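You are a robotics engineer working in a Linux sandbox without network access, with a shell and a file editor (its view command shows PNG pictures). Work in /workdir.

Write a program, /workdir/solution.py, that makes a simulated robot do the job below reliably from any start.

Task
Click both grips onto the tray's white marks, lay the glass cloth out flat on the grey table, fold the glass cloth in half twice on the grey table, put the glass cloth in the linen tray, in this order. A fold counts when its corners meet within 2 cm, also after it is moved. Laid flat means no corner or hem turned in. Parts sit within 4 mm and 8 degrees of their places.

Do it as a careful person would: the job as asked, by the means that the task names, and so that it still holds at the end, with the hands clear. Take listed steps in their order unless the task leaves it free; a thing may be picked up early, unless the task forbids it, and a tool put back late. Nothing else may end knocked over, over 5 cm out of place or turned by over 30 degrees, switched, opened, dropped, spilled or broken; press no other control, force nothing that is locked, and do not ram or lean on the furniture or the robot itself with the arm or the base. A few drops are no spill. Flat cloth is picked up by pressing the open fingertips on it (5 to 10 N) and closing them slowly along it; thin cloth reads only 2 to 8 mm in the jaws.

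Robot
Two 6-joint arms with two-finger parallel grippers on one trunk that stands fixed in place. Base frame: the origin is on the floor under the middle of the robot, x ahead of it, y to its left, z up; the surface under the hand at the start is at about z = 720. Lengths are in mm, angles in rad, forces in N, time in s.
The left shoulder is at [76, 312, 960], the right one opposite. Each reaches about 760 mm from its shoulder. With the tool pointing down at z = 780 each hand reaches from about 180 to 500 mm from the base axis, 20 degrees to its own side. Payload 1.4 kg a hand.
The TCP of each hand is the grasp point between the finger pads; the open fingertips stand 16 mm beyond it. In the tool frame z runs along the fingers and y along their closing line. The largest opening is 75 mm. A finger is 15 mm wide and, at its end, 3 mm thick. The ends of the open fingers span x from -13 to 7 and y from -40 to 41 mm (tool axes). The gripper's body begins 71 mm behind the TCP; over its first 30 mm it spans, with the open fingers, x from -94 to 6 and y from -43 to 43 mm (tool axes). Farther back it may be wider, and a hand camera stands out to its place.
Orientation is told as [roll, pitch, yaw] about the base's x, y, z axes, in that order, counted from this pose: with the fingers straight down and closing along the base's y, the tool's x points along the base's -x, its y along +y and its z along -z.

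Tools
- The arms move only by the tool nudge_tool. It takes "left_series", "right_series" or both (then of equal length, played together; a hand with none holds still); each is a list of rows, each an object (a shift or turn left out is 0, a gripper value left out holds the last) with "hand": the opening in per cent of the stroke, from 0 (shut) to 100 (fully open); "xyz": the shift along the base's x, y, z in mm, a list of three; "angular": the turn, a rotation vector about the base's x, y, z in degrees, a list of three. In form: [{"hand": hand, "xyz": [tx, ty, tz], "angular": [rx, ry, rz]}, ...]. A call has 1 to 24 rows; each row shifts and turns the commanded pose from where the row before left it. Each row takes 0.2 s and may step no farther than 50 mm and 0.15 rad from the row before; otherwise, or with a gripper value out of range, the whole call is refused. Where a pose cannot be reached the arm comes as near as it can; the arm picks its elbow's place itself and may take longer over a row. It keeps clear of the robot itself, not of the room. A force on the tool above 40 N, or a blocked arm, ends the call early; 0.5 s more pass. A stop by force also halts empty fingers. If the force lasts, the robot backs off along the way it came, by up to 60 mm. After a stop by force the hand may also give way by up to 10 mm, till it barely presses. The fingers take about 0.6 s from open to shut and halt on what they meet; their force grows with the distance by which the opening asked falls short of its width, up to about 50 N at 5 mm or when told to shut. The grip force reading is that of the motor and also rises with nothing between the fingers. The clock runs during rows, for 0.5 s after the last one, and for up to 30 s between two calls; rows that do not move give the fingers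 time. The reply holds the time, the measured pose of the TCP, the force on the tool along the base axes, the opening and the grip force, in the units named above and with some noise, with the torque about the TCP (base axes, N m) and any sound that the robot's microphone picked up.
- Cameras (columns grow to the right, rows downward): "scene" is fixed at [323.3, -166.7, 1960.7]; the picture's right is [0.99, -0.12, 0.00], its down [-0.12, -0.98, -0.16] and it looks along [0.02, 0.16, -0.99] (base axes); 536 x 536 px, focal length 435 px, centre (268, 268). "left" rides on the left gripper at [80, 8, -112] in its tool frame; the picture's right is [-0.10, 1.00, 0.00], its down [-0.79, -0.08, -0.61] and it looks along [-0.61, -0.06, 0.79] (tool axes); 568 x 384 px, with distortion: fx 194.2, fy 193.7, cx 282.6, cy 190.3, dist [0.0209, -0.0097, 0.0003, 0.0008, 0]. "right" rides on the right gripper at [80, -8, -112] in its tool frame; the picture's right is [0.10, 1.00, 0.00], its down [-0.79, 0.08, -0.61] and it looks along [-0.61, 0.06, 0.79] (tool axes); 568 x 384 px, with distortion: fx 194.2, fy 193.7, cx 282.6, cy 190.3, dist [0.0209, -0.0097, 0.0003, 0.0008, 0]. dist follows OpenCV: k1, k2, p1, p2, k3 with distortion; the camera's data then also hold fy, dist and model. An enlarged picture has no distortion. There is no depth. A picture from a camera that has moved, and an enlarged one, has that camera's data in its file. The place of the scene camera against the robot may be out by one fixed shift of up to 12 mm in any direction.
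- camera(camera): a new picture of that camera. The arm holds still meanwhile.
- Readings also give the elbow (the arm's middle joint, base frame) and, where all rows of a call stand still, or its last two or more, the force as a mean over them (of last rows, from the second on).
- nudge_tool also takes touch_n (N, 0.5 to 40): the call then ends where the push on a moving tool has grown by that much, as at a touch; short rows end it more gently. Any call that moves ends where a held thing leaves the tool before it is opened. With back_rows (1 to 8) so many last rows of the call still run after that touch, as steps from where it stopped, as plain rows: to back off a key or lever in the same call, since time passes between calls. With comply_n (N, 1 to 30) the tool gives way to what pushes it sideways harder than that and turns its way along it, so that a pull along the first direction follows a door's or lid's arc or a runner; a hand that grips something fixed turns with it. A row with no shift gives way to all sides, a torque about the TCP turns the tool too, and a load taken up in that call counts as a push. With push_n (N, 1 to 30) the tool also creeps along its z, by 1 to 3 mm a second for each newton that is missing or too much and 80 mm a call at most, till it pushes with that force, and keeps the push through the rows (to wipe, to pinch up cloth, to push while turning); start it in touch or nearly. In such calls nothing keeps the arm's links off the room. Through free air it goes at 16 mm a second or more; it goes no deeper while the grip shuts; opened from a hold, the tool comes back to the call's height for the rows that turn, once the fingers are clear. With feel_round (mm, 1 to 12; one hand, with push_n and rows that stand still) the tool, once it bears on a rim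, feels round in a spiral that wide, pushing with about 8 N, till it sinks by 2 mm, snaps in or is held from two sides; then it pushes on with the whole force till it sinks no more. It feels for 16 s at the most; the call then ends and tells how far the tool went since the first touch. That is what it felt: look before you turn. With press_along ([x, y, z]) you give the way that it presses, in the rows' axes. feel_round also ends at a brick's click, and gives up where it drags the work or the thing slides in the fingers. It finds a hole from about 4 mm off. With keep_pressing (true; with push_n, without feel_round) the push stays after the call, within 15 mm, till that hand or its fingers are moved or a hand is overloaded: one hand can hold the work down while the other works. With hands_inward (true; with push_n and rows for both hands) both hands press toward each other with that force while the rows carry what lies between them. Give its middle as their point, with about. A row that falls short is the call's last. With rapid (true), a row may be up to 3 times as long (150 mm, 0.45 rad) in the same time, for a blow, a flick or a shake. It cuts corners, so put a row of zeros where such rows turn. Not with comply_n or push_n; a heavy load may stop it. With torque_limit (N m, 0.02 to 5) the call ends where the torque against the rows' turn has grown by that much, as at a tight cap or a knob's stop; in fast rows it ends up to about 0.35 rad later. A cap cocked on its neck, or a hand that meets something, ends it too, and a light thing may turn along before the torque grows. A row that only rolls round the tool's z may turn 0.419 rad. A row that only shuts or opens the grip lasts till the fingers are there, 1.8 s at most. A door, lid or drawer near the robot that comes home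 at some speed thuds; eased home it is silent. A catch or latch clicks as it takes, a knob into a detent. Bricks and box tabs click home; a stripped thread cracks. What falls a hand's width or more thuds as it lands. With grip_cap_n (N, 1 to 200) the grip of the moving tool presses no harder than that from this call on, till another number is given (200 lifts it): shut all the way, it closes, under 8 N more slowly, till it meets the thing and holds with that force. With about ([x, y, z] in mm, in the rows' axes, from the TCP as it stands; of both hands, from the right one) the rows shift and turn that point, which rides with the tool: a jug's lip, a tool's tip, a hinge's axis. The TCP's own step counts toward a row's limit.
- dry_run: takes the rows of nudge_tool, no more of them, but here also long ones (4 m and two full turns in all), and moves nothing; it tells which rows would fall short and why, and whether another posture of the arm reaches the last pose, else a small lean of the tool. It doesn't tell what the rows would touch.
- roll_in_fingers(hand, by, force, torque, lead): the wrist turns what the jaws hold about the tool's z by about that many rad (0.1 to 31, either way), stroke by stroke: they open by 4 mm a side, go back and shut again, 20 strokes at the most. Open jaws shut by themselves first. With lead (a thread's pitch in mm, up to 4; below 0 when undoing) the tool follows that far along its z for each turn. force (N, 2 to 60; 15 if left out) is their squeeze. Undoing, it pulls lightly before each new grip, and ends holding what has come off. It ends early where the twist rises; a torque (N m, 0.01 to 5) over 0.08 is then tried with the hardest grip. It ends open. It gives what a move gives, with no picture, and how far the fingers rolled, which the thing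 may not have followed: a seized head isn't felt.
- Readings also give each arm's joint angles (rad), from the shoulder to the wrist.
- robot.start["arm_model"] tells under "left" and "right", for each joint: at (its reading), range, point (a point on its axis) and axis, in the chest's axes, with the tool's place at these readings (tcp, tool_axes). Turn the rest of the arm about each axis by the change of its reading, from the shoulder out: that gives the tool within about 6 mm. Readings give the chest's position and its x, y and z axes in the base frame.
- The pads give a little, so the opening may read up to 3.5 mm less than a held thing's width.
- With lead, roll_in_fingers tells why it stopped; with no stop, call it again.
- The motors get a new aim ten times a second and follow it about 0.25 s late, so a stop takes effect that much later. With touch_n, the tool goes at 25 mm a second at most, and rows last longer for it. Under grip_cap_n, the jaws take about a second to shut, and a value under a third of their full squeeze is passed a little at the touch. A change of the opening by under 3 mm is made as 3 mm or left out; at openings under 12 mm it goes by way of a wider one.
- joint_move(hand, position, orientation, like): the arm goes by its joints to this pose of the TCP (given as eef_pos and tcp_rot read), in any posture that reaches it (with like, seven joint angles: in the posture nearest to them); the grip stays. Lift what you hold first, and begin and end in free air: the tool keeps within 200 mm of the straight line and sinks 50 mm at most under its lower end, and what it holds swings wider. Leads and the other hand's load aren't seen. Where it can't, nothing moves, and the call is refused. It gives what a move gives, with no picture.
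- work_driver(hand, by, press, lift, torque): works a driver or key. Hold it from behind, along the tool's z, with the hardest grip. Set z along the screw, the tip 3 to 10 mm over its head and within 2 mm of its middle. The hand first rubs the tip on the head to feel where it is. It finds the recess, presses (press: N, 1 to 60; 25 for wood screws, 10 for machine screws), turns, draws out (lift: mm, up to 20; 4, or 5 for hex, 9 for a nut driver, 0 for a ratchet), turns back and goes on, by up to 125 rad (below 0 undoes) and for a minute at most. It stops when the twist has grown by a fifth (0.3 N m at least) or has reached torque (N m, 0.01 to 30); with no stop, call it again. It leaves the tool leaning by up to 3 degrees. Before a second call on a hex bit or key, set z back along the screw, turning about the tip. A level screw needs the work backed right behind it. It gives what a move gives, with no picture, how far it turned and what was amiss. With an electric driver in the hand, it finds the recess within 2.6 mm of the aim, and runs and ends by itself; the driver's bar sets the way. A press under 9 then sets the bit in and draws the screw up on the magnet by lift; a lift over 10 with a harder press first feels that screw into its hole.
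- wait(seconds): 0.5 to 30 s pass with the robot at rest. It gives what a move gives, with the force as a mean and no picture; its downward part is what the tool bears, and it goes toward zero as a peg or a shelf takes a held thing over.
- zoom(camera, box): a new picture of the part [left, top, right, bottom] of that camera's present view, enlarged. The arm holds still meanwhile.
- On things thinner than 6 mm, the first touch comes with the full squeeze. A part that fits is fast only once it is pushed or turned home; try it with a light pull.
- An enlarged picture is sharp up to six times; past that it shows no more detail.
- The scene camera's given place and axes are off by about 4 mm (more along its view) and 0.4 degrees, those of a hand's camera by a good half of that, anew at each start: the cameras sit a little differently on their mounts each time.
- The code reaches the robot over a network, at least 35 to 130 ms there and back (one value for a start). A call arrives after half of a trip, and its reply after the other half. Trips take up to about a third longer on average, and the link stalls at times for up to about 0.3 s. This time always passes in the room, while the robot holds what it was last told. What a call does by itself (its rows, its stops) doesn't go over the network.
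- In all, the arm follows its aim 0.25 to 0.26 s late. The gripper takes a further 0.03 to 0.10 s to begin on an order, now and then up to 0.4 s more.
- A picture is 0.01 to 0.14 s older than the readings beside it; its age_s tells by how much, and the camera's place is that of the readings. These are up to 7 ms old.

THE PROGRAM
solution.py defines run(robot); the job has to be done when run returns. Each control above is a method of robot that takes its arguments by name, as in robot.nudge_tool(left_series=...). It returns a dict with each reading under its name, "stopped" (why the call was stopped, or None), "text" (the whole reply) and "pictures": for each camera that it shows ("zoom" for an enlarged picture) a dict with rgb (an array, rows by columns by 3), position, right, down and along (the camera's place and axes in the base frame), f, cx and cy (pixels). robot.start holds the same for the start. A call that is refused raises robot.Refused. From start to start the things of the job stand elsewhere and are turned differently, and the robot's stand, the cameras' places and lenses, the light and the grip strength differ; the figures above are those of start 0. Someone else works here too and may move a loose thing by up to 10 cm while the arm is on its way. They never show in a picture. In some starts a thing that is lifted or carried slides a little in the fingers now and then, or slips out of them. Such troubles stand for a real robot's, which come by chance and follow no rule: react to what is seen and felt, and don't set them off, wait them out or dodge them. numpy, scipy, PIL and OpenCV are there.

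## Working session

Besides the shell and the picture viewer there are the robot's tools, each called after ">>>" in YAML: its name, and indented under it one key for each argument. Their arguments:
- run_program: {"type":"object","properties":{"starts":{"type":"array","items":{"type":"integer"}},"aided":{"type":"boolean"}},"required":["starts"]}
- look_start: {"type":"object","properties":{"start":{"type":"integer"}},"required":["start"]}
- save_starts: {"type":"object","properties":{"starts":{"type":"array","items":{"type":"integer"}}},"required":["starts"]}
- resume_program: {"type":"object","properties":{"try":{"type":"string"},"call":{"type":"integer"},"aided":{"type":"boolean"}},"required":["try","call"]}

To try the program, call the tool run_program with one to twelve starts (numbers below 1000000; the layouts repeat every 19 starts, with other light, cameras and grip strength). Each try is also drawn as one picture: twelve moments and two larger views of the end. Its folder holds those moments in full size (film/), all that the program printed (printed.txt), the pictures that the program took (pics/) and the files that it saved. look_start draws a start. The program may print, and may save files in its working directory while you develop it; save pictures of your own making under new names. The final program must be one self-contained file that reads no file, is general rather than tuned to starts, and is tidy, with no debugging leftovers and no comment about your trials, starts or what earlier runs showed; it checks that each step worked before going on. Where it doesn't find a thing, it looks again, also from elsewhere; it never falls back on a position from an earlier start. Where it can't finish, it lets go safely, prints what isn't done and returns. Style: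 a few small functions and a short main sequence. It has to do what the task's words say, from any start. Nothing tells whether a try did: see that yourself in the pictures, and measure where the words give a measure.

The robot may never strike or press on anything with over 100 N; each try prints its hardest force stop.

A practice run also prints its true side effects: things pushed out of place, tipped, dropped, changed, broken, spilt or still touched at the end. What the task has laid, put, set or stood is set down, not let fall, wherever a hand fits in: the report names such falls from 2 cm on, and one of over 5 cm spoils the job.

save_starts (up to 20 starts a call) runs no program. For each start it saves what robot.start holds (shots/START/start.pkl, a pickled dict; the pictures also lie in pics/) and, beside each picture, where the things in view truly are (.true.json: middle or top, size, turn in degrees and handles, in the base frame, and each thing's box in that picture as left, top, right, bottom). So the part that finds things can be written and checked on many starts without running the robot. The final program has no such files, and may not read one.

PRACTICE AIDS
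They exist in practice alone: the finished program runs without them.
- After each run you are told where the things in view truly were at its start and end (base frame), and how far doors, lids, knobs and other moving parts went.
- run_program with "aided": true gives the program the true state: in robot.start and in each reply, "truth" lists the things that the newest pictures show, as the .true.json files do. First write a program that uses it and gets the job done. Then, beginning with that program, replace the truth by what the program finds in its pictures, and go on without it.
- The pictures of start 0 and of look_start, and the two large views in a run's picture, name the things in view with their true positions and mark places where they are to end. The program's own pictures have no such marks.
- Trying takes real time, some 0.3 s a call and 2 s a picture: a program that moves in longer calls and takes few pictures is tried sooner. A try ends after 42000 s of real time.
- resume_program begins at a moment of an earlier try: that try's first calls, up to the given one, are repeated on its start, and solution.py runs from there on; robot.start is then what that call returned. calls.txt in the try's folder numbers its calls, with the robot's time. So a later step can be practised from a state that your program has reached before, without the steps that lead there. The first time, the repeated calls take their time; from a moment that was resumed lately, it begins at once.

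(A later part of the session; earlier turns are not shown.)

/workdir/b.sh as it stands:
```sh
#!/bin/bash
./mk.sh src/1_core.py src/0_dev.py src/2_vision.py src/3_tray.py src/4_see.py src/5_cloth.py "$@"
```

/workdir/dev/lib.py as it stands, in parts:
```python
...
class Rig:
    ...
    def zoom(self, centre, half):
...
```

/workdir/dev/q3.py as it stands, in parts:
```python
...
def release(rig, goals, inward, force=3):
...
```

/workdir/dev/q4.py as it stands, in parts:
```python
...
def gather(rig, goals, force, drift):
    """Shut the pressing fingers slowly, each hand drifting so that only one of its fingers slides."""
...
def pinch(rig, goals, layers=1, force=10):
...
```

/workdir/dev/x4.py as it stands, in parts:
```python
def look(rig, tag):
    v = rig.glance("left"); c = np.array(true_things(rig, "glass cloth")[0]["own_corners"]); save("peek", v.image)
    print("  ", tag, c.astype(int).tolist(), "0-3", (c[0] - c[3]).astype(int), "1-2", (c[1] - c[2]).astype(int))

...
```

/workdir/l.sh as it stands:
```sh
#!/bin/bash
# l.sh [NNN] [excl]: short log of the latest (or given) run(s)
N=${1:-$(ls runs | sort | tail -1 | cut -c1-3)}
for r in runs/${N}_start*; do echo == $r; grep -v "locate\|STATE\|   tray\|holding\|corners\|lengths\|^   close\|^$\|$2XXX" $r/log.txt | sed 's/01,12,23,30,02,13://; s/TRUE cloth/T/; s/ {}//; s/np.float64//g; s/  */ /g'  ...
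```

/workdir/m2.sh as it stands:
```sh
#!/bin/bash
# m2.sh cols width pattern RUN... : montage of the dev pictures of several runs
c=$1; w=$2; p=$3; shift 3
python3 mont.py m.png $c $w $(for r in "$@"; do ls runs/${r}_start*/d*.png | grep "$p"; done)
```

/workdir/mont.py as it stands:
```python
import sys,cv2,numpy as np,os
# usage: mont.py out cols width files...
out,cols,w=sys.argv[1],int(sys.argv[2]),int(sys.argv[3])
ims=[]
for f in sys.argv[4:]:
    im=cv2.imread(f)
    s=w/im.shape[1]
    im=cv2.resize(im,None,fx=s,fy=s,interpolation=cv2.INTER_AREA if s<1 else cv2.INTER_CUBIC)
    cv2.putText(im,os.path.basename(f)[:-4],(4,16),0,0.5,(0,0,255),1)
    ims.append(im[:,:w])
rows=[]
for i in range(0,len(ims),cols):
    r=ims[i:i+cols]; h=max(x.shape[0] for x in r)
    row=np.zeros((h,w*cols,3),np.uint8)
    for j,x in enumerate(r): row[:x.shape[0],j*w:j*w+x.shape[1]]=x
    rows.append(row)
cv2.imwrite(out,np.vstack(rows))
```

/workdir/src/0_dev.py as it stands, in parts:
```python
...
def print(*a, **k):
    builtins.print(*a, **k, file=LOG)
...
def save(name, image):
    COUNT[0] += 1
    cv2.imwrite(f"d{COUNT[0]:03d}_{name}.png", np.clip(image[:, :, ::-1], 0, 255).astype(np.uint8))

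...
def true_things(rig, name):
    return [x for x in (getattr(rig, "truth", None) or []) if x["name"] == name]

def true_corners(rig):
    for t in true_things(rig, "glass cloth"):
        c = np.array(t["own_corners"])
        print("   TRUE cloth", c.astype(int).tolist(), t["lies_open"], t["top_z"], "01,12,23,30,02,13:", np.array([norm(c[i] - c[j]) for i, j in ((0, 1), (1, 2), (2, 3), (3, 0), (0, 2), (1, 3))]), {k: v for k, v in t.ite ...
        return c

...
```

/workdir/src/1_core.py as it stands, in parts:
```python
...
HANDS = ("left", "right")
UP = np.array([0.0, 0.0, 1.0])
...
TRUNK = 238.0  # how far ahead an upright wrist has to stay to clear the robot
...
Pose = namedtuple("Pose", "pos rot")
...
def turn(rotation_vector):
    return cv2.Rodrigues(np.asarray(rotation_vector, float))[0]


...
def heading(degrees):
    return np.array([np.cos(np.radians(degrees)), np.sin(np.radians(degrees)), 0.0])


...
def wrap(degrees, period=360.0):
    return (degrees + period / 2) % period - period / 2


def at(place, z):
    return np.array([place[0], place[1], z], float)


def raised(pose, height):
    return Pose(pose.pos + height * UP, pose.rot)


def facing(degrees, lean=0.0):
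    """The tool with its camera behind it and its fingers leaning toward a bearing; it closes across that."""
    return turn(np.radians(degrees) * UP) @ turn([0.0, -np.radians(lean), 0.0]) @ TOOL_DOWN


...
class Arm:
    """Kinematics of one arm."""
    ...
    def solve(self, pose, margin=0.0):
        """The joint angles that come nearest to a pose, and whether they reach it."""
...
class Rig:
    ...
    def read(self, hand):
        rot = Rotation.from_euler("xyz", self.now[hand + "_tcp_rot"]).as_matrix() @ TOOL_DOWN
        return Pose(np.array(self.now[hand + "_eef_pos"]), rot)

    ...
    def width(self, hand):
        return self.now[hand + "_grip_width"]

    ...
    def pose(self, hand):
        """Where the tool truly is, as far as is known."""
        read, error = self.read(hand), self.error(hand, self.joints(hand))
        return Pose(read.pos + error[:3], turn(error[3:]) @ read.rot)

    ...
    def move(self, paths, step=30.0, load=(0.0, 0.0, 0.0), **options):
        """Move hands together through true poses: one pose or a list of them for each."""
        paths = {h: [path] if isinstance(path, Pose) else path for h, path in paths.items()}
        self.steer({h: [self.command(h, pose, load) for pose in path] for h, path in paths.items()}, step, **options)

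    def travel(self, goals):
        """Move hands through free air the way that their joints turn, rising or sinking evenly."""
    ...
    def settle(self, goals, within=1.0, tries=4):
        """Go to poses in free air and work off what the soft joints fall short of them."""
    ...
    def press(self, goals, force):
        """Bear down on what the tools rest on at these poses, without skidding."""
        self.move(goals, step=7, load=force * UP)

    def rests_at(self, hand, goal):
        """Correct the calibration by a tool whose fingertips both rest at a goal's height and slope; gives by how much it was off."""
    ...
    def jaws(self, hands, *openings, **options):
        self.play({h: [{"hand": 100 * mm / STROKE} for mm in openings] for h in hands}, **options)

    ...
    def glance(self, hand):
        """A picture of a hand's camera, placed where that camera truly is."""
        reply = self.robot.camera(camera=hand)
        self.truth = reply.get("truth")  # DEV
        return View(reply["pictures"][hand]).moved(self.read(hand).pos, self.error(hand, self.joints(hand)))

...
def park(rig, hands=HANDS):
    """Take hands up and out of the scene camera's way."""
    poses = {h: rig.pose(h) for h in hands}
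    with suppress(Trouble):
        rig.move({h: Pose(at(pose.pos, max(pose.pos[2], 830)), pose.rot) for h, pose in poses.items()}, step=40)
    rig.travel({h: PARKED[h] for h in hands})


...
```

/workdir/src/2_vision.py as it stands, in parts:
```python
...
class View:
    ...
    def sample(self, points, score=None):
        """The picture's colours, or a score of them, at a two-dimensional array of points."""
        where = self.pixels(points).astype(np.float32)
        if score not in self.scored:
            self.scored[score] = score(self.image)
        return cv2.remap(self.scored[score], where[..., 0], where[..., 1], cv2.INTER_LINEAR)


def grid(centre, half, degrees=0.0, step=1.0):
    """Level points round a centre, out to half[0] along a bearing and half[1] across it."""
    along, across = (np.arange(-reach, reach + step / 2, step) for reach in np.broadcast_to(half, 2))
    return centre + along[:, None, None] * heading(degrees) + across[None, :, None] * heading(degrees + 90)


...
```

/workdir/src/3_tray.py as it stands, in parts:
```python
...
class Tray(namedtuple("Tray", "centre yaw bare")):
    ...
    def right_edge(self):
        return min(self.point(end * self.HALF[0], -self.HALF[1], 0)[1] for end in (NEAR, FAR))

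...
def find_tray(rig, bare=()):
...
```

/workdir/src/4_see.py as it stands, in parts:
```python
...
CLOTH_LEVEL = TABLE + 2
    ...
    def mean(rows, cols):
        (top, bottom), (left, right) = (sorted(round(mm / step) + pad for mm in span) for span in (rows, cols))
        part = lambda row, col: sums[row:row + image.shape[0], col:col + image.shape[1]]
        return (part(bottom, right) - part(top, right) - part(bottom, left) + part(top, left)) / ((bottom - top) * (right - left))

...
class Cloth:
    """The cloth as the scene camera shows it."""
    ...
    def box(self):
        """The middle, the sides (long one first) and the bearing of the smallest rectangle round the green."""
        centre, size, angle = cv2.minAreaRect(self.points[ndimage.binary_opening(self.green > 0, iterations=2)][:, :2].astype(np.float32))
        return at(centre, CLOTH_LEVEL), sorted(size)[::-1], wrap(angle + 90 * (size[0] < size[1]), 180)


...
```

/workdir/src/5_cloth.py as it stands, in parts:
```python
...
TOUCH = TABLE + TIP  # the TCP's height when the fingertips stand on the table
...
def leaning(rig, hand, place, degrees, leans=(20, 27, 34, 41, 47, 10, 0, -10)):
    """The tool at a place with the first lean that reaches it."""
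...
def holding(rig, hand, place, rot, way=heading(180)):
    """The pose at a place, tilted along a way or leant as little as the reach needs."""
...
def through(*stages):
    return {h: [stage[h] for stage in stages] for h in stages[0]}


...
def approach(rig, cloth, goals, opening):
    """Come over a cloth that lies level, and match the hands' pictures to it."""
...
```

```bash
cd /workdir && ./l.sh 077 && ./l.sh 078 && ls runs/077_start3/*.png | head -30
```

```text
== runs/077_start3
 T [[321, 140, 721], [645, 135, 721], [651, -353, 721], [333, -339, 721]] 0.96 735.0 [324. 488. 318.3 479.2 593.3 567.5]
 flat? [478.3 328.4 488.8 321.3] [594.5 570.2] 0.968
 border {'left': (-1.25), 'right': (-1.25)}
 felt [((1.9), (0.91)), ((-2.5), (-0.04))] [12.3, 15.0]
 felt [((0.3), (0.28)), ((-0.3), (-0.13))] [14.1, 13.5]
 border pressed {'left': (0.5), 'right': (-0.75)}
 pressed [[484, 115, 736], [485, -335, 737]] [[321, 140, 721], [644, 135, 721], [651, -353, 721], [333, -339, 721]] 0-1 [-323 5 0] 3-2 [-318 14 0]
 pinch left off [ 2.8 -0.7 0.8] tilt [0.5] w 2.2
 pinch right off [1.8 0.2 0.6] tilt [-0.1] w 3.1
 pinched [2.2, 2.8] [[485, 115, 762], [486, -336, 761]] [[334, 141, 721], [624, 139, 721], [631, -356, 721], [343, -351, 727]] 0-1 [-290 2 0] 3-2 [-288 5 6]
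 hang [[282, 90, 915], [281, -361, 916]] [[272, 113, 747], [301, 104, 748], [298, -382, 752], [286, -376, 755]] 0-1 [-29 9 -1] 3-2 [-12 6 3]
 wipe [] [[299, 112, 721], [328, 105, 721], [336, -379, 721], [310, -372, 723]] 0-1 [-29 7 0] 3-2 [-26 7 2]
 laid [] [[362, 113, 723], [367, 110, 721], [384, -382, 721], [369, -374, 749]] 0-1 [-5 3 2] 3-2 [-15 8 28]
 T [[359, 110, 723], [364, 107, 721], [378, -387, 721], [378, -381, 729]] 0.5 734.0 [ 6.2 494.2 10. 491.4 497.4 488.3]
 box (array([ 450.2, -141.2, 722. ]), [496.99615478515625, 161.1427459716797], -88.12825512886047)
== runs/078_start9
 T [[321, 63, 726], [646, 68, 721], [640, -426, 721], [320, -416, 722]] 0.96 732.0 [325.1 494. 320.2 479. 583.9 583.6]
 flat? [472.7 325.3 498.8 326.1] [585.4 583.9] 0.964
 border {'left': (-1.75), 'right': (-2.75)}
 felt [((-0.6), (-0.06)), ((-1.4), (-0.17))] [12.2, 11.7]
 border pressed {'left': (1.5), 'right': (-1.75)}
 pressed [[468, 53, 737], [464, -405, 737]] [[321, 63, 726], [646, 68, 721], [640, -426, 721], [320, -416, 722]] 0-1 [-325 -5 5] 3-2 [-320 10 1]
 pinch left off [-2.5 0.6 0.5] tilt [-0.3] w 2.2
 pinch right off [ 1.2 -0.3 0.8] tilt [0.] w 2.2
 pinched [2.2, 2.2] [[469, 54, 760], [466, -406, 761]] [[334, 69, 721], [624, 70, 721], [625, -426, 721], [336, -422, 725]] 0-1 [-290 -1 0] 3-2 [-289 4 4]
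 hang [[281, 29, 914], [285, -432, 913]] [[273, 34, 747], [311, 38, 747], [317, -454, 742], [305, -450, 744]] 0-1 [-38 -4 0] 3-2 [-12 4 2]
 wipe [] [[304, 28, 721], [337, 36, 721], [332, -454, 721], [322, -450, 721]] 0-1 [-33 -8 0] 3-2 [-10 4 0]
 laid [] [[371, 33, 723], [383, 39, 721], [388, -458, 721], [382, -454, 727]] 0-1 [-12 -6 2] 3-2 [-6 4 6]
 note: 335.1 ["left hand out of reach, approached as far as the arm can: row 2 (row 2: the arm can't take that pose from this posture; short by 5.0 mm and 0.0 rad)"]
bda rig: middle_fold(rig, Cloth(rig), min(-60, find_tray(rig).right_edge() - 300))
 ~~~~~~~~~~~^^^^^^^^^^^^^^^^^^^^^^^^^^^^^^^^^^^^^^^^^^^^^^^^^^^^^^^^^^^^^^
 File "solution.py", line 1223, in middle_fold
 release(rig, both(end, 3), dict.fromkeys(HANDS, heading(0)), 24)
 ~~~~~~~^^^^^^^^^^^^^^^^^^^^^^^^^^^^^^^^^^^^^^^^^^^^^^^^^^^^^^^^^
 File "solution.py", line 994, in release
 rig.play(rows)
 ~~~~~~~~^^^^^^
 File "solution.py", line 204, in play
 raise Trouble(self.now["stopped"] or "a place is out of reach")
<run_path>.Trouble: a place is out of reach
 note: 337.9 ["left hand out of reach, approached as far as the arm can: row 2 (row 2: the arm can't take that pose from this posture; short by 27.0 mm and 0.0 rad)"]
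 T [[371, 33, 723], [383, 39, 721], [388, -457, 721], [382, -454, 727]] 0.5 738.0 [ 13.6 496. 9. 487.1 490.3 493. ]
 box (array([ 449.9, -208.5, 722. ]), [498.66143798828125, 155.723388671875], -89.35769748687744)
runs/077_start3/d001_cloth.png
runs/077_start3/d002_loc_left.png
runs/077_start3/d003_loc_right.png
runs/077_start3/d004_loc_left.png
runs/077_start3/d005_loc_right.png
runs/077_start3/d006_peek.png
runs/077_start3/d007_peek.png
runs/077_start3/d008_peek.png
runs/077_start3/d009_peek.png
runs/077_start3/d010_peek.png
runs/077_start3/d011_peek.png
runs/077_start3/d012_cloth.png
runs/077_start3/film.png
```

```bash
cd /workdir
cat > dev/r1.py <<'E'
def zoomed(rig, hands, tag=""):
    for h in hands:
        save("peek", rig.robot.zoom(camera=h, box=[150, 60, 420, 240])["pictures"]["zoom"]["rgb"])
    v = rig.glance("left"); c = np.array(true_things(rig, "glass cloth")[0]["own_corners"])
    if not hands: save("peek", v.image)
    print("  ", tag, [rig.pose(h).pos.round().astype(int).tolist() for h in hands], c.astype(int).tolist(), "0-3", (c[0] - c[3]).astype(int), "1-2", (c[1] - c[2]).astype(int), "0-1", (c[0] - c[1]).astype(int), "3-2", (c[3] - c[2]).astype(int))
    return c

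def bear_down(rig, goals, force):
    """Press the open fingertips down till they have found the table's height and slope; gives the poses in which they rest."""
    for _ in range(4):
        with suppress(Trouble):
            rig.press(goals, force)
        misses = [rig.rests_at(h, goal) for h, goal in goals.items()]
        print("      felt", [(round(m[0], 1), round(np.degrees(m[1]), 2)) for m in misses], [rig.now[h + "_contact_force"][2] for h in goals])
        goals = {h: Pose(at(rig.pose(h).pos, goal.pos[2]), goal.rot) for h, goal in goals.items()}
        if all(abs(slope) < 0.008 and abs(height) < 2 for height, slope in misses):
            break
    return goals

def fold_two(rig, opening=72, force=12):
    edge = find_tray(rig).right_edge()
    cloth = Cloth(rig)
    centre, size, line = cloth.box(); line = wrap(line - 90, 180)
    c = true_corners(rig); print("   centre", centre, "true", c.mean(0), size, line)
    goal = leaning(rig, "right", at(centre, TOUCH + 1), line, (0, 10, 20))
    rig.travel({"left": Pose(np.array([300., 330., 900.]), facing(-60, 55))})
    approach(rig, cloth, {"right": goal}, opening)
    rig.settle({"right": raised(goal, 8)}, within=1.0)
    rig.move({"right": raised(goal, 1)}, step=8)
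    goals = bear_down(rig, {"right": goal}, 12); zoomed(rig, goals, "pressed")
    gather(rig, goals, force); goal = goals["right"]
    rig.move({"right": [goal, raised(goal, 25)]}, step=15)
    zoomed(rig, goals, f"pinched {rig.width('right')}")
    def over(y, height):
        return {"right": holding(rig, "right", np.array([410, y, TOUCH + height]), facing(0), heading(90))}
    hang = min(edge - 55, 90)
    rig.move({"right": [raised(goal, 150), raised(goal, 265)]}, step=20); zoomed(rig, [], "up")
    rig.move(through(over(hang - 100, 270), over(hang, 255)), step=20); zoomed(rig, [], "hang")
    rig.move(through(over(hang - 40, 212), over(hang - 100, 200)), step=15); zoomed(rig, [], "wipe")
    rig.move(through(over(hang - 190, 125), over(hang - 298, 22), over(hang - 320, 9)), step=15); zoomed(rig, [], "laid")
    release(rig, over(hang - 320, 3), {"right": heading(-90)}, 34)
    park(rig)
E
./x4.py r1 "lambda rig: fold_two(rig)" 076_start12:-1 077_start3:-1 078_start9:-1
```

```text
076_start12 resume at ['215', '247.7', 's', 'nudge_tool']
077_start3 resume at ['239', '267.1', 's', 'nudge_tool']
078_start9 resume at ['265', '342.3', 's', 'nudge_tool']
built
```

>>> resume_program:
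  try: "077_start3"
  call: 239
  aided: true

```text
start 3: the program ran to its end; ended at 300 s after 32 calls; force stops 0; side effects: none; picture: runs/079_start3/film.png
truly, at the start (base frame, mm): linen tray middle [454.0, 299.0, 740.0], turned -93.0 degrees; tray grip middle [405.0, 321.0, 736.0], turned -93.0 degrees; tray grip middle [503.0, 276.0, 736.0], turned -93.0 degrees; glass cloth middle [489.0, -218.0, 738.0], its own corners [[434.0, -104.0, 721.0], [576.0, -128.0, 721.0], [482.0, -250.0, 743.0], [325.0, -310.0, 722.0]], 30% lying open; grey table top [597.0, -11.0, 720.0], turned -90.0 degrees; linen tray top [454.0, 299.0, 725.0], turned -3.0 degrees
truly, at the end (base frame, mm): linen tray middle [441.0, 304.0, 740.0], turned -93.0 degrees; tray grip middle [278.0, 311.0, 759.0], turned -93.0 degrees; tray grip middle [604.0, 296.0, 759.0], turned -93.0 degrees; glass cloth middle [450.0, -132.0, 753.0], its own corners [[401.0, -111.0, 721.0], [415.0, -118.0, 721.0], [411.0, -196.0, 721.0], [434.0, -170.0, 722.0]], 14% lying open; grey table top [597.0, -11.0, 720.0], turned -90.0 degrees; linen tray top [441.0, 304.0, 725.0], turned -3.0 degrees
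FAILED Trouble('a place is out of reach')
```

```bash
cd /workdir && W=260 ./l.sh 079; ./m2.sh 3 520 "peek\|cloth" 079
```

```text
== runs/079_start3
 T [[359, 110, 723], [364, 107, 721], [378, -387, 721], [378, -381, 729]] 0.5 734.0 [ 6.2 494.2 10. 491.4 497.4 488.3]
 T [[359, 110, 723], [364, 107, 721], [378, -387, 721], [378, -381, 729]] 0.5 734.0 [ 6.2 494.2 10. 491.4 497.4 488.3]
 centre [ 450.3 -141.2 722. ] true [ 369.8 -137.8 723.5] [496.7374267578125, 161.61956787109375] 1.7819604873657227
 felt [((0.5), (0.56))] [14.5]
 felt [((-0.1), (0.12))] [14.1]
 pressed [[451, -140, 738]] [[359, 110, 723], [364, 107, 721], [378, -387, 721], [378, -381, 729]] 0-3 [-19 491 -6] 1-2 [-14 494 0] 0-1 [-5 3 2] 3-2 [0 6 8]
 pinched 3.4 [[448, -141, 757]] [[364, 82, 723], [369, 80, 721], [383, -363, 721], [380, -350, 727]] 0-3 [-16 432 -4] 1-2 [-14 443 0] 0-1 [-5 2 2] 3-2 [-3 13 6]
 note: 293.5 ['right hand out of reach, approached as far as the arm can: row 12 (row 12: joint 4 at its end (1 is at the shoulder); short by 22.0 mm and 0.0 rad)']
p")
 ~~~~~~~~^^^^^^^^^^^^^^^^^^^^^^^^^^^^^^^^^^^^^^^^^^^^^^^^^^^^^^^^^^^^
 File "solution.py", line 221, in move
 self.steer({h: [self.command(h, pose, load) for pose in path] for h, path in paths.items()}, step, **options)
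 ~~~~~~~~~~^^^^^^^^^^^^^^^^^^^^^^^^^^^^^^^^^^^^^^^^^^^^^^^^^^^^^^^^^^^^^^^^^^^^^^^^^^^^^^^^^^^^^^^^^^^^^^^^^^^
 File "solution.py", line 216, in steer
 self.play(rows, **options)
 ~~~~~~~~~^^^^^^^^^^^^^^^^^
 File "solution.py", line 204, in play
 raise Trouble(self.now["stopped"] or "a place is out of reach")
<run_path>.Trouble: a place is out of reach
 T [[401, -111, 721], [415, -118, 721], [411, -196, 721], [434, -170, 722]] 0.14 853.0 [15.7 78.1 34.7 67.6 85.6 55.4]
 box (array([ 455.7, -155.6, 722. ]), [188.94810485839844, 151.1041717529297], 5.19442892074585)
```

View /workdir/m.png

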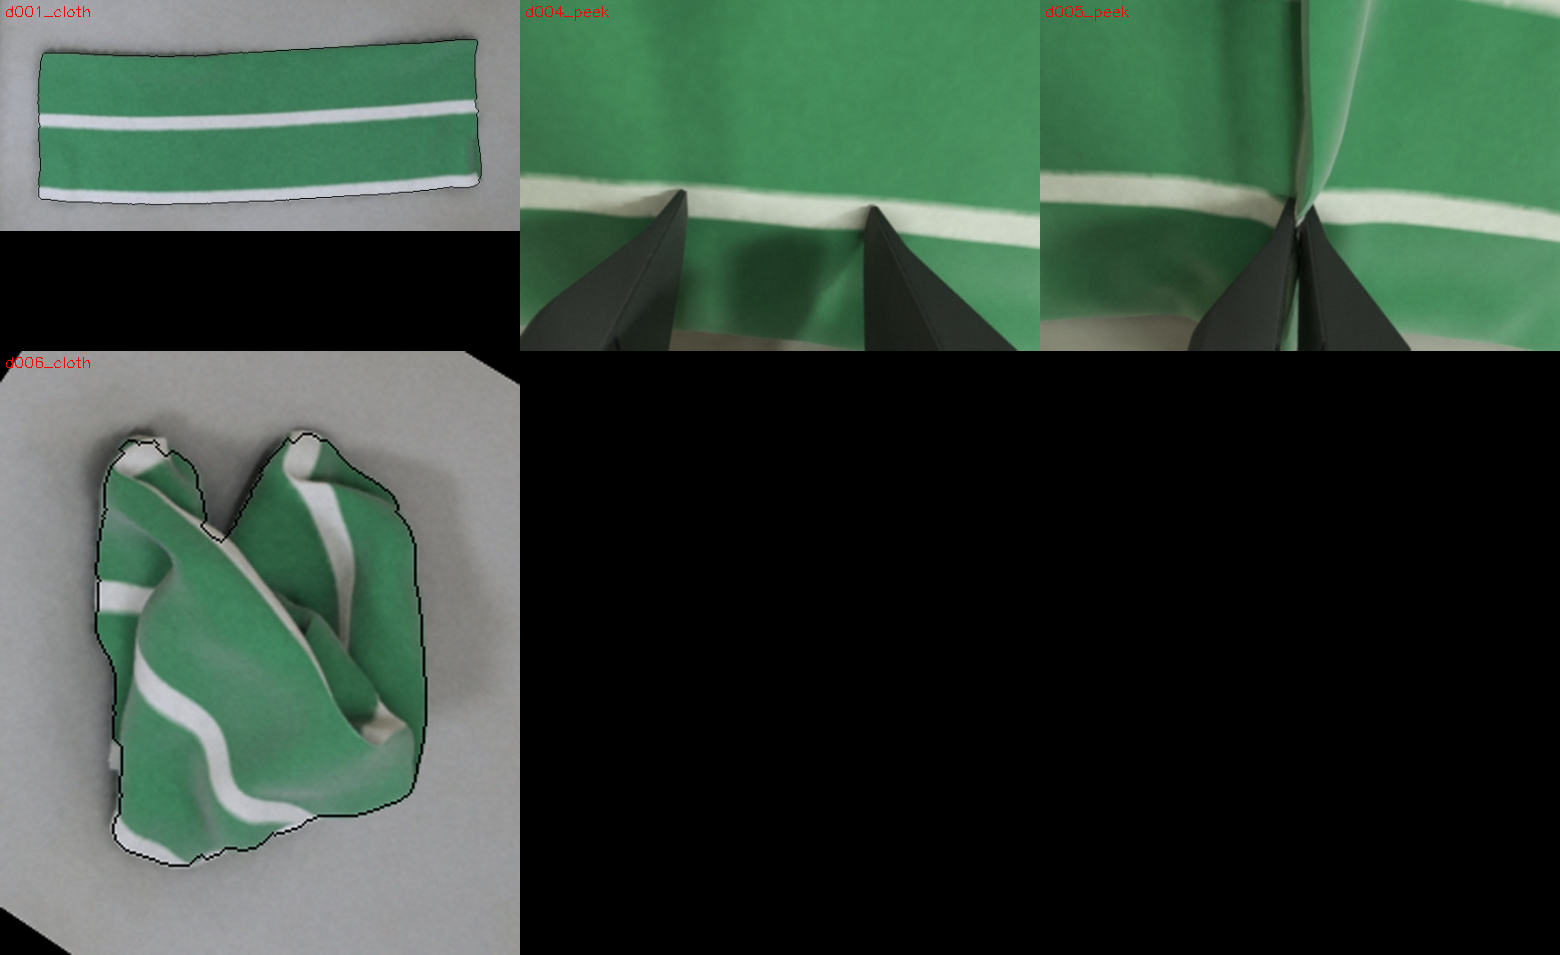

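```bash
cd /workdir && cat > dev/reach2.py <<'E'
import pickle, sys, numpy as np, glob
src = open("/workdir/src/1_core.py").read()
exec(src)
st = pickle.load(open(glob.glob("/workdir/shots/*/start.pkl")[0], "rb"))
arms = {h: Arm(st["arm_model"][h], np.array(st["chest position"])) for h in HANDS}
def tilted(rot, way, degrees): return turn(np.radians(degrees) * np.cross(UP, way)) @ rot
def ok(h, p, rot):
    overhang = 42 * max(0.0, -rot[0, 0]) + 105 * min(rot[0, 2], 0.55)
    return p[0] - overhang > TRUNK and arms[h].solve(Pose(np.array(p, float), rot), 0.08)[1]
def rng(v): return f"{min(v)}..{max(v)}" if v else "-"
if __name__ == "__main__":
    for x in (370, 410, 450):
        for y, z in ((-200, 737), (-200, 900), (-200, 1000), (-100, 1000), (0, 1000), (90, 1000), (50, 940), (-100, 860), (-250, 745)):
            print(x, y, z, "lean", rng([l for l in range(-20, 80, 4) if ok("right", (x, y, z), facing(0, l))]), "| tilt(+y fingers) at lean 25:", rng([t for t in range(-60, 62, 4) if ok("right", (x, y, z), tilted(facing(0, 25), heading(-90), t))]), "lean35", rng([t for t in range(-60, 62, 4) if ok("right", (x, y, z), tilted(facing(0, 35), heading(-90), t))]))
E
python3 dev/reach2.py
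```

```text
370 -200 737 lean -20..56 | tilt(+y fingers) at lean 25: -60..60 lean35 -60..60
370 -200 900 lean -16..76 | tilt(+y fingers) at lean 25: -60..60 lean35 -60..60
370 -200 1000 lean 4..76 | tilt(+y fingers) at lean 25: -48..60 lean35 -60..60
370 -100 1000 lean 8..76 | tilt(+y fingers) at lean 25: -28..60 lean35 -40..60
370 0 1000 lean 16..76 | tilt(+y fingers) at lean 25: -8..60 lean35 -20..60
370 90 1000 lean 32..76 | tilt(+y fingers) at lean 25: 4..60 lean35 -4..60
370 50 940 lean 12..76 | tilt(+y fingers) at lean 25: -12..60 lean35 -20..60
370 -100 860 lean -20..76 | tilt(+y fingers) at lean 25: -52..60 lean35 -60..60
370 -250 745 lean -20..56 | tilt(+y fingers) at lean 25: -60..60 lean35 -60..60
410 -200 737 lean -20..60 | tilt(+y fingers) at lean 25: -60..60 lean35 -60..60
410 -200 900 lean -12..76 | tilt(+y fingers) at lean 25: -60..60 lean35 -60..60
410 -200 1000 lean 8..76 | tilt(+y fingers) at lean 25: -52..60 lean35 -60..60
410 -100 1000 lean 12..76 | tilt(+y fingers) at lean 25: -24..60 lean35 -44..60
410 0 1000 lean 20..76 | tilt(+y fingers) at lean 25: -4..60 lean35 -20..60
410 90 1000 lean 36..76 | tilt(+y fingers) at lean 25: 12..60 lean35 4..60
410 50 940 lean 16..76 | tilt(+y fingers) at lean 25: -8..60 lean35 -16..60
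410 -100 860 lean -12..76 | tilt(+y fingers) at lean 25: -52..60 lean35 -60..60
410 -250 745 lean -20..60 | tilt(+y fingers) at lean 25: -60..60 lean35 -60..60
450 -200 737 lean -20..64 | tilt(+y fingers) at lean 25: -60..60 lean35 -60..60
450 -200 900 lean -4..76 | tilt(+y fingers) at lean 25: -60..60 lean35 -60..60
450 -200 1000 lean 12..76 | tilt(+y fingers) at lean 25: -52..60 lean35 -60..60
450 -100 1000 lean 16..76 | tilt(+y fingers) at lean 25: -20..60 lean35 -44..60
450 0 1000 lean 24..76 | tilt(+y fingers) at lean 25: 0..60 lean35 -16..60
450 90 1000 lean 44..76 | tilt(+y fingers) at lean 25: 20..60 lean35 8..60
450 50 940 lean 24..76 | tilt(+y fingers) at lean 25: 0..60 lean35 -12..60
450 -100 860 lean -4..76 | tilt(+y fingers) at lean 25: -48..60 lean35 -60..60
450 -250 745 lean -20..64 | tilt(+y fingers) at lean 25: -60..60 lean35 -60..60
```

```bash
cd /workdir && python3 - <<'E'
s = open("dev/r1.py").read()
s = s.replace("line, (0, 10, 20))", "line, (25,))")
s = s.replace('''    def over(y, height):
        return {"right": holding(rig, "right", np.array([410, y, TOUCH + height]), facing(0), heading(90))}''', '''    def over(y, height, tilt=0):
        return {"right": holding(rig, "right", np.array([410, y, TOUCH + height]), tilted(facing(0, 25), heading(-90), tilt), heading(-90))}''')
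s = s.replace("over(hang - 100, 270), over(hang, 255)", "over(hang - 100, 270, 10), over(hang, 255, 20)").replace("over(hang - 40, 212), over(hang - 100, 200)", "over(hang - 40, 212, 20), over(hang - 100, 200, 20)").replace("over(hang - 190, 125)", "over(hang - 190, 125, 20)").replace("over(hang - 298, 22)", "over(hang - 298, 22, 10)")
open("dev/r1.py", "w").write(s)
E
./x4.py r1 "lambda rig: fold_two(rig)" 076_start12:-1 077_start3:-1 078_start9:-1
```

```text
076_start12 resume at ['215', '247.7', 's', 'nudge_tool']
077_start3 resume at ['239', '267.1', 's', 'nudge_tool']
078_start9 resume at ['265', '342.3', 's', 'nudge_tool']
built
```

>>> resume_program:
  try: "077_start3"
  call: 239
  aided: true

```text
start 3: the program ran to its end; ended at 320 s after 40 calls; force stops 0; side effects: none; picture: runs/080_start3/film.png
truly, at the start (base frame, mm): linen tray middle [454.0, 299.0, 740.0], turned -93.0 degrees; tray grip middle [405.0, 321.0, 736.0], turned -93.0 degrees; tray grip middle [503.0, 276.0, 736.0], turned -93.0 degrees; glass cloth middle [489.0, -218.0, 738.0], its own corners [[434.0, -104.0, 721.0], [576.0, -128.0, 721.0], [482.0, -250.0, 743.0], [325.0, -310.0, 722.0]], 30% lying open; grey table top [597.0, -11.0, 720.0], turned -90.0 degrees; linen tray top [454.0, 299.0, 725.0], turned -3.0 degrees
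truly, at the end (base frame, mm): linen tray middle [441.0, 304.0, 740.0], turned -93.0 degrees; tray grip middle [278.0, 311.0, 759.0], turned -93.0 degrees; tray grip middle [604.0, 296.0, 759.0], turned -93.0 degrees; glass cloth middle [419.0, -142.0, 728.0], its own corners [[374.0, -10.0, 722.0], [380.0, -12.0, 721.0], [343.0, -16.0, 723.0], [344.0, -43.0, 721.0]], 25% lying open; grey table top [597.0, -11.0, 720.0], turned -90.0 degrees; linen tray top [441.0, 304.0, 725.0], turned -3.0 degrees
```

```bash
cd /workdir && W=260 ./l.sh; ./m2.sh 4 400 "peek\|cloth" 080
```

```text
== runs/080_start3
 T [[359, 110, 723], [364, 107, 721], [378, -387, 721], [378, -381, 729]] 0.5 734.0 [ 6.2 494.2 10. 491.4 497.4 488.3]
 T [[359, 110, 723], [364, 107, 721], [378, -387, 721], [378, -381, 729]] 0.5 734.0 [ 6.2 494.2 10. 491.4 497.4 488.3]
 centre [ 450.3 -141.2 722. ] true [ 369.8 -137.8 723.5] [496.72747802734375, 161.64051818847656] 1.7780120372772217
 felt [((-1.0), (0.25))] [18.9]
 pressed [[449, -141, 738]] [[359, 110, 723], [364, 107, 721], [378, -387, 721], [378, -381, 728]] 0-3 [-19 491 -5] 1-2 [-14 494 0] 0-1 [-5 3 2] 3-2 [0 6 7]
 pinched 2.8 [[448, -143, 757]] [[370, 80, 723], [375, 77, 721], [383, -357, 721], [383, -351, 728]] 0-3 [-13 431 -5] 1-2 [ -8 434 0] 0-1 [-5 3 2] 3-2 [0 6 7]
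 up [] [[404, -119, 754], [412, -131, 754], [383, -149, 751], [391, -165, 759]] 0-3 [13 46 -5] 1-2 [29 18 3] 0-1 [-8 12 0] 3-2 [ 8 -16 8]
 hang [] [[366, 140, 743], [372, 129, 740], [340, 111, 735], [348, 90, 742]] 0-3 [18 50 1] 1-2 [32 18 5] 0-1 [-6 11 3] 3-2 [ 8 -21 7]
 wipe [] [[365, 102, 722], [373, 98, 721], [337, 78, 721], [347, 44, 721]] 0-3 [18 58 1] 1-2 [36 20 0] 0-1 [-8 4 1] 3-2 [ 10 -34 0]
 laid [] [[374, 1, 722], [380, -3, 721], [343, -8, 723], [344, -35, 721]] 0-3 [30 36 1] 1-2 [37 5 -2] 0-1 [-6 4 1] 3-2 [ 1 -27 -2]
 T [[374, -10, 722], [380, -12, 721], [343, -16, 723], [344, -43, 721]] 0.25 751.0 [ 6.4 37.3 27.1 44.6 31.6 47.5]
 box (array([ 416.2, -148.6, 722. ]), [248.2657012939453, 185.6436004638672], 80.03620147705078)
```

View /workdir/m.png

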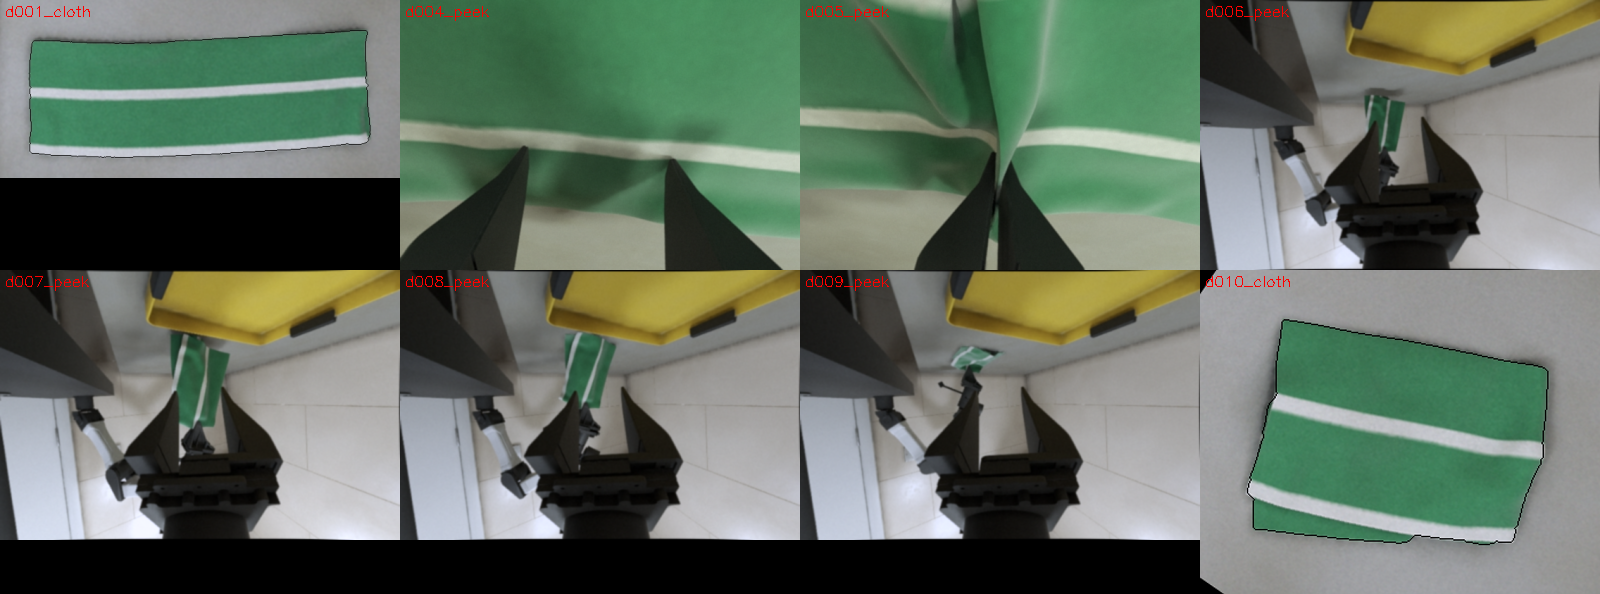

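```bash
cd /workdir
python3 - <<'E'
s = open("dev/r1.py").read()
s = s[:s.index("def fold_two")]
s += '''
def fold_two(rig, across=0.0, short=54, lean=15):
    cloth = Cloth(rig)
    centre, size, line = cloth.box(); line = wrap(line - 90, 180)
    way = heading(line + 90)
    start = at(centre - size[0] / 2 * way + across * heading(line), TOUCH)
    def over(forward, height, tilt=0):
        return {"right": holding(rig, "right", start + forward * way + height * UP, tilted(facing(line, lean), -way, tilt), -way)}
    goal = over(19, 1, 3)["right"]
    approach(rig, cloth, {"right": goal}, 52)
    rig.settle({"right": raised(goal, 8)}, within=1.0)
    rig.move({"right": raised(goal, 1)}, step=8)
    goals = bear_down(rig, {"right": goal}, 12); zoomed(rig, goals, "pressed")
    gather(rig, goals, 10); goal = goals["right"]
    rig.move({"right": [goal, raised(goal, 25)]}, step=15)
    zoomed(rig, goals, f"pinched {rig.width('right')}")
    rig.travel({"left": Pose(at(centre + (size[0] / 2 + 90) * way + 10 * heading(0), 900.), facing(-80, 10))})
    rig.move(through(over(70, 70), over(160, 140), over(247, 175)), step=20); zoomed(rig, [], "top")
    end = size[0]
    rig.move(through(over(end - 150, 125), over(end - 94, 85), over(end - short - 12, 45)), step=15); zoomed(rig, [], "low")
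    rig.settle(over(end - short, 14), within=2, tries=2); zoomed(rig, [], "down"); zoomed(rig, goals, "down")
    rig.jaws(["right"], 14, 30, 30); zoomed(rig, [], "opened")
    rig.move(through(over(end, 12), over(end, 35)), step=10); zoomed(rig, [], "stroked")
    park(rig)
'''
open("dev/r2.py", "w").write(s)
E
./x4.py r2 "lambda rig: fold_two(rig)" 076_start12:-1 077_start3:-1 078_start9:-1
```

```text
076_start12 resume at ['215', '247.7', 's', 'nudge_tool']
077_start3 resume at ['239', '267.1', 's', 'nudge_tool']
078_start9 resume at ['265', '342.3', 's', 'nudge_tool']
built
```

>>> resume_program:
  try: "077_start3"
  call: 239
  aided: true

```text
start 3: the program ran to its end; ended at 308 s after 32 calls; force stops 0; side effects: none; picture: runs/081_start3/film.png
truly, at the start (base frame, mm): linen tray middle [454.0, 299.0, 740.0], turned -93.0 degrees; tray grip middle [405.0, 321.0, 736.0], turned -93.0 degrees; tray grip middle [503.0, 276.0, 736.0], turned -93.0 degrees; glass cloth middle [489.0, -218.0, 738.0], its own corners [[434.0, -104.0, 721.0], [576.0, -128.0, 721.0], [482.0, -250.0, 743.0], [325.0, -310.0, 722.0]], 30% lying open; grey table top [597.0, -11.0, 720.0], turned -90.0 degrees; linen tray top [454.0, 299.0, 725.0], turned -3.0 degrees
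truly, at the end (base frame, mm): linen tray middle [441.0, 304.0, 740.0], turned -93.0 degrees; tray grip middle [278.0, 311.0, 759.0], turned -93.0 degrees; tray grip middle [604.0, 296.0, 759.0], turned -93.0 degrees; glass cloth middle [438.0, -27.0, 724.0], its own corners [[356.0, 99.0, 723.0], [361.0, 95.0, 721.0], [360.0, 77.0, 730.0], [364.0, 83.0, 728.0]], 27% lying open; grey table top [597.0, -11.0, 720.0], turned -90.0 degrees; linen tray top [441.0, 304.0, 725.0], turned -3.0 degrees
FAILED Trouble('a place is out of reach')
```

```bash
cd /workdir && W=260 ./l.sh; ./m2.sh 4 400 "peek\|cloth" 081
```

```text
== runs/081_start3
 T [[359, 110, 723], [364, 107, 721], [378, -387, 721], [378, -381, 729]] 0.5 734.0 [ 6.2 494.2 10. 491.4 497.4 488.3]
 felt [((-1.8), (0.64))] [16.9]
 felt [((-0.1), (0.46))] [16.2]
 felt [((0.3), (0.48))] [16.3]
 felt [((0.1), (0.54))] [15.8]
 pressed [[455, -367, 737]] [[359, 110, 723], [364, 107, 721], [378, -387, 721], [378, -381, 729]] 0-3 [-19 491 -6] 1-2 [-14 494 0] 0-1 [-5 3 2] 3-2 [0 6 8]
 pinched 3.9 [[453, -366, 757]] [[356, 98, 723], [361, 95, 721], [388, -396, 721], [391, -387, 739]] 0-3 [-35 485 -16] 1-2 [-27 491 0] 0-1 [-5 3 2] 3-2 [ 3 9 18]
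 top [] [[356, 98, 723], [361, 95, 721], [400, -182, 869], [383, -157, 898]] 0-3 [ -27 255 -175] 1-2 [ -39 277 -148] 0-1 [-5 3 2] 3-2 [-17 25 29]
 note: 301.9 ['right hand out of reach, approached as far as the arm can: row 15 (row 15: the arm would meet the other arm; short by 13.0 mm and 0.0 rad)']
^^^^^^^^^^^^^^^^^^^^^^^^^^^^^^^^^^^^^^^^^^^^^^^^^^^^^^^^^^^^^^^^^^^^^^^^^^^^
 File "solution.py", line 221, in move
 self.steer({h: [self.command(h, pose, load) for pose in path] for h, path in paths.items()}, step, **options)
 ~~~~~~~~~~^^^^^^^^^^^^^^^^^^^^^^^^^^^^^^^^^^^^^^^^^^^^^^^^^^^^^^^^^^^^^^^^^^^^^^^^^^^^^^^^^^^^^^^^^^^^^^^^^^^
 File "solution.py", line 216, in steer
 self.play(rows, **options)
 ~~~~~~~~~^^^^^^^^^^^^^^^^^
 File "solution.py", line 204, in play
 raise Trouble(self.now["stopped"] or "a place is out of reach")
<run_path>.Trouble: a place is out of reach
 T [[356, 99, 723], [361, 95, 721], [360, 77, 730], [364, 83, 728]] 0.27 740.0 [ 6.7 20.1 7.5 18.6 23.4 14.2]
 box (array([440.9, -30. , 722. ]), [259.7020263671875, 161.84912109375], 89.37724304199219)
```

View /workdir/m.png

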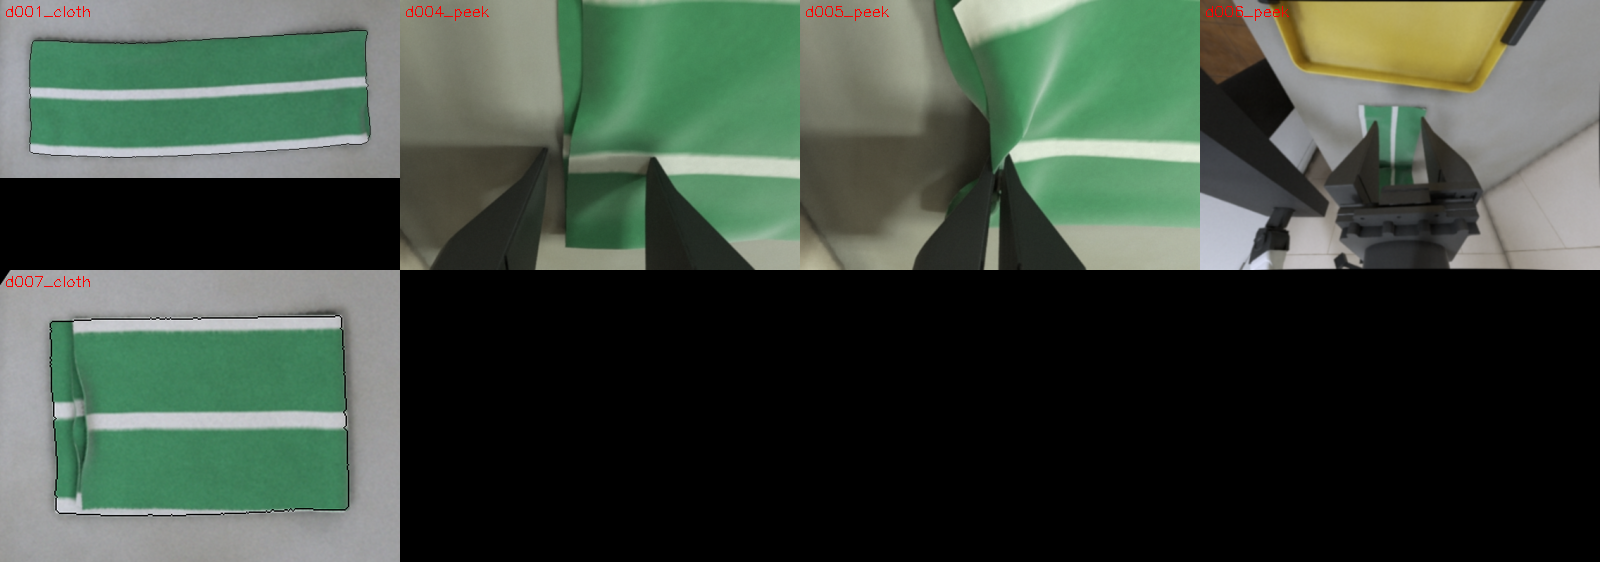

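```bash
cd /workdir
python3 - <<'E'
s = open("dev/r2.py").read()
s = s.replace('''    rig.travel({"left": Pose(at(centre + (size[0] / 2 + 90) * way + 10 * heading(0), 900.), facing(-80, 10))})
''', '''    far = strip_end(rig, centre + size[0] / 2 * way, line + 90)
    print("   far end", far, far - centre - size[0] / 2 * way)
    rig.travel({"left": Pose(at(centre + (size[0] / 2 + 130) * way - 100 * heading(0), 880.), facing(-50, 40))})
''')
s = s.replace("    end = size[0]\n", "    end = (far - start) @ way; start += ((far - start) @ heading(line)) * heading(line)\n")
s = s.replace('''def fold_two''', '''def strip_end(rig, guess, degrees):
    """The middle of the strip's end that lies near a place, looking along the strip toward it."""
    points = grid(at(guess, CLOTH_LEVEL), (45, 110), degrees)
    green = rig.look(guess, 120).sample(points, greenness) > 0
    across = np.nonzero(green[:15].mean(0) > 0.5)[0]
    last = len(green) - 1 - green[::-1, across].argmax(0)
    print("   end", across[[0, -1]] - 110, last[::12] - 45)
    return points[int(np.median(last)), 110]

def fold_two''')
s = s.replace('''    if not hands: save("peek", v.image)''', '''    if not hands: save("peek", rig.robot.zoom(camera="left", box=[170, 40, 400, 195])["pictures"]["zoom"]["rgb"])''')
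open("dev/r2.py", "w").write(s)
E
./x4.py r2 "lambda rig: fold_two(rig)" 076_start12:-1 077_start3:-1 078_start9:-1
```

```text
076_start12 resume at ['215', '247.7', 's', 'nudge_tool']
077_start3 resume at ['239', '267.1', 's', 'nudge_tool']
078_start9 resume at ['265', '342.3', 's', 'nudge_tool']
built
```

>>> resume_program:
  try: "077_start3"
  call: 239
  aided: true

```text
start 3: the program ran to its end; ended at 315 s after 46 calls; force stops 0; side effects: none; picture: runs/082_start3/film.png
truly, at the start (base frame, mm): linen tray middle [454.0, 299.0, 740.0], turned -93.0 degrees; tray grip middle [405.0, 321.0, 736.0], turned -93.0 degrees; tray grip middle [503.0, 276.0, 736.0], turned -93.0 degrees; glass cloth middle [489.0, -218.0, 738.0], its own corners [[434.0, -104.0, 721.0], [576.0, -128.0, 721.0], [482.0, -250.0, 743.0], [325.0, -310.0, 722.0]], 30% lying open; grey table top [597.0, -11.0, 720.0], turned -90.0 degrees; linen tray top [454.0, 299.0, 725.0], turned -3.0 degrees
truly, at the end (base frame, mm): linen tray middle [441.0, 304.0, 740.0], turned -93.0 degrees; tray grip middle [278.0, 311.0, 759.0], turned -93.0 degrees; tray grip middle [604.0, 296.0, 759.0], turned -93.0 degrees; glass cloth middle [441.0, 11.0, 723.0], its own corners [[358.0, 142.0, 723.0], [363.0, 140.0, 721.0], [363.0, 107.0, 735.0], [362.0, 110.0, 729.0]], 27% lying open; grey table top [597.0, -11.0, 720.0], turned -90.0 degrees; linen tray top [441.0, 304.0, 725.0], turned -3.0 degrees
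```

```bash
cd /workdir && W=260 ./l.sh; ./m2.sh 4 400 "peek\|cloth" 082
```

```text
== runs/082_start3
 T [[359, 110, 723], [364, 107, 721], [378, -387, 721], [378, -381, 729]] 0.5 734.0 [ 6.2 494.2 10. 491.4 497.4 488.3]
 felt [((-1.4), (0.9))] [17.0]
 felt [((-0.0), (0.67))] [15.3]
 felt [((0.1), (0.28))] [16.9]
 pressed [[456, -367, 737]] [[359, 110, 723], [364, 107, 721], [378, -387, 721], [378, -381, 729]] 0-3 [-19 491 -6] 1-2 [-14 494 0] 0-1 [-5 3 2] 3-2 [0 6 8]
 pinched 5.9 [[454, -365, 757]] [[356, 96, 723], [361, 93, 721], [388, -396, 721], [394, -390, 725]] 0-3 [-38 486 -2] 1-2 [-27 489 0] 0-1 [-5 3 2] 3-2 [6 6 4]
 end [-78 74] [-18 -13 -12 -12 -11 -12 -13 -13 -14 -15 -15 -13]
 far end [442.6 94.2 722. ] [ 0.4 -13. 0. ]
 top [] [[356, 96, 723], [361, 93, 721], [452, -188, 865], [439, -196, 877]] 0-3 [ -83 292 -154] 1-2 [ -91 281 -144] 0-1 [-5 3 2] 3-2 [-13 -8 12]
 low [] [[356, 96, 723], [361, 93, 721], [406, -23, 732], [403, -28, 749]] 0-3 [-47 124 -26] 1-2 [-45 116 -11] 0-1 [-5 3 2] 3-2 [-3 -5 17]
 down [] [[357, 98, 723], [362, 96, 721], [381, -8, 727], [383, 0, 750]] 0-3 [-26 98 -27] 1-2 [-19 104 -6] 0-1 [-5 2 2] 3-2 [ 2 8 23]
 down [[446, 39, 752]] [[357, 98, 723], [362, 96, 721], [381, -8, 727], [382, 1, 752]] 0-3 [-25 97 -29] 1-2 [-19 104 -6] 0-1 [-5 2 2] 3-2 [ 1 9 25]
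 opened [] [[357, 98, 723], [362, 96, 721], [364, 57, 745], [362, 65, 731]] 0-3 [-5 33 -8] 1-2 [ -2 39 -24] 0-1 [-5 2 2] 3-2 [ -2 8 -14]
 stroked [] [[358, 142, 723], [363, 140, 721], [364, 106, 738], [362, 109, 729]] 0-3 [-4 33 -6] 1-2 [ -1 34 -17] 0-1 [-5 2 2] 3-2 [-2 3 -9]
 T [[358, 142, 723], [363, 140, 721], [363, 107, 735], [362, 110, 729]] 0.27 739.0 [ 5.7 35.8 6.8 32.8 37.3 31.1]
 box (array([443.8, 9. , 722. ]), [271.7513732910156, 161.79550170898438], 89.30972290039062)
```

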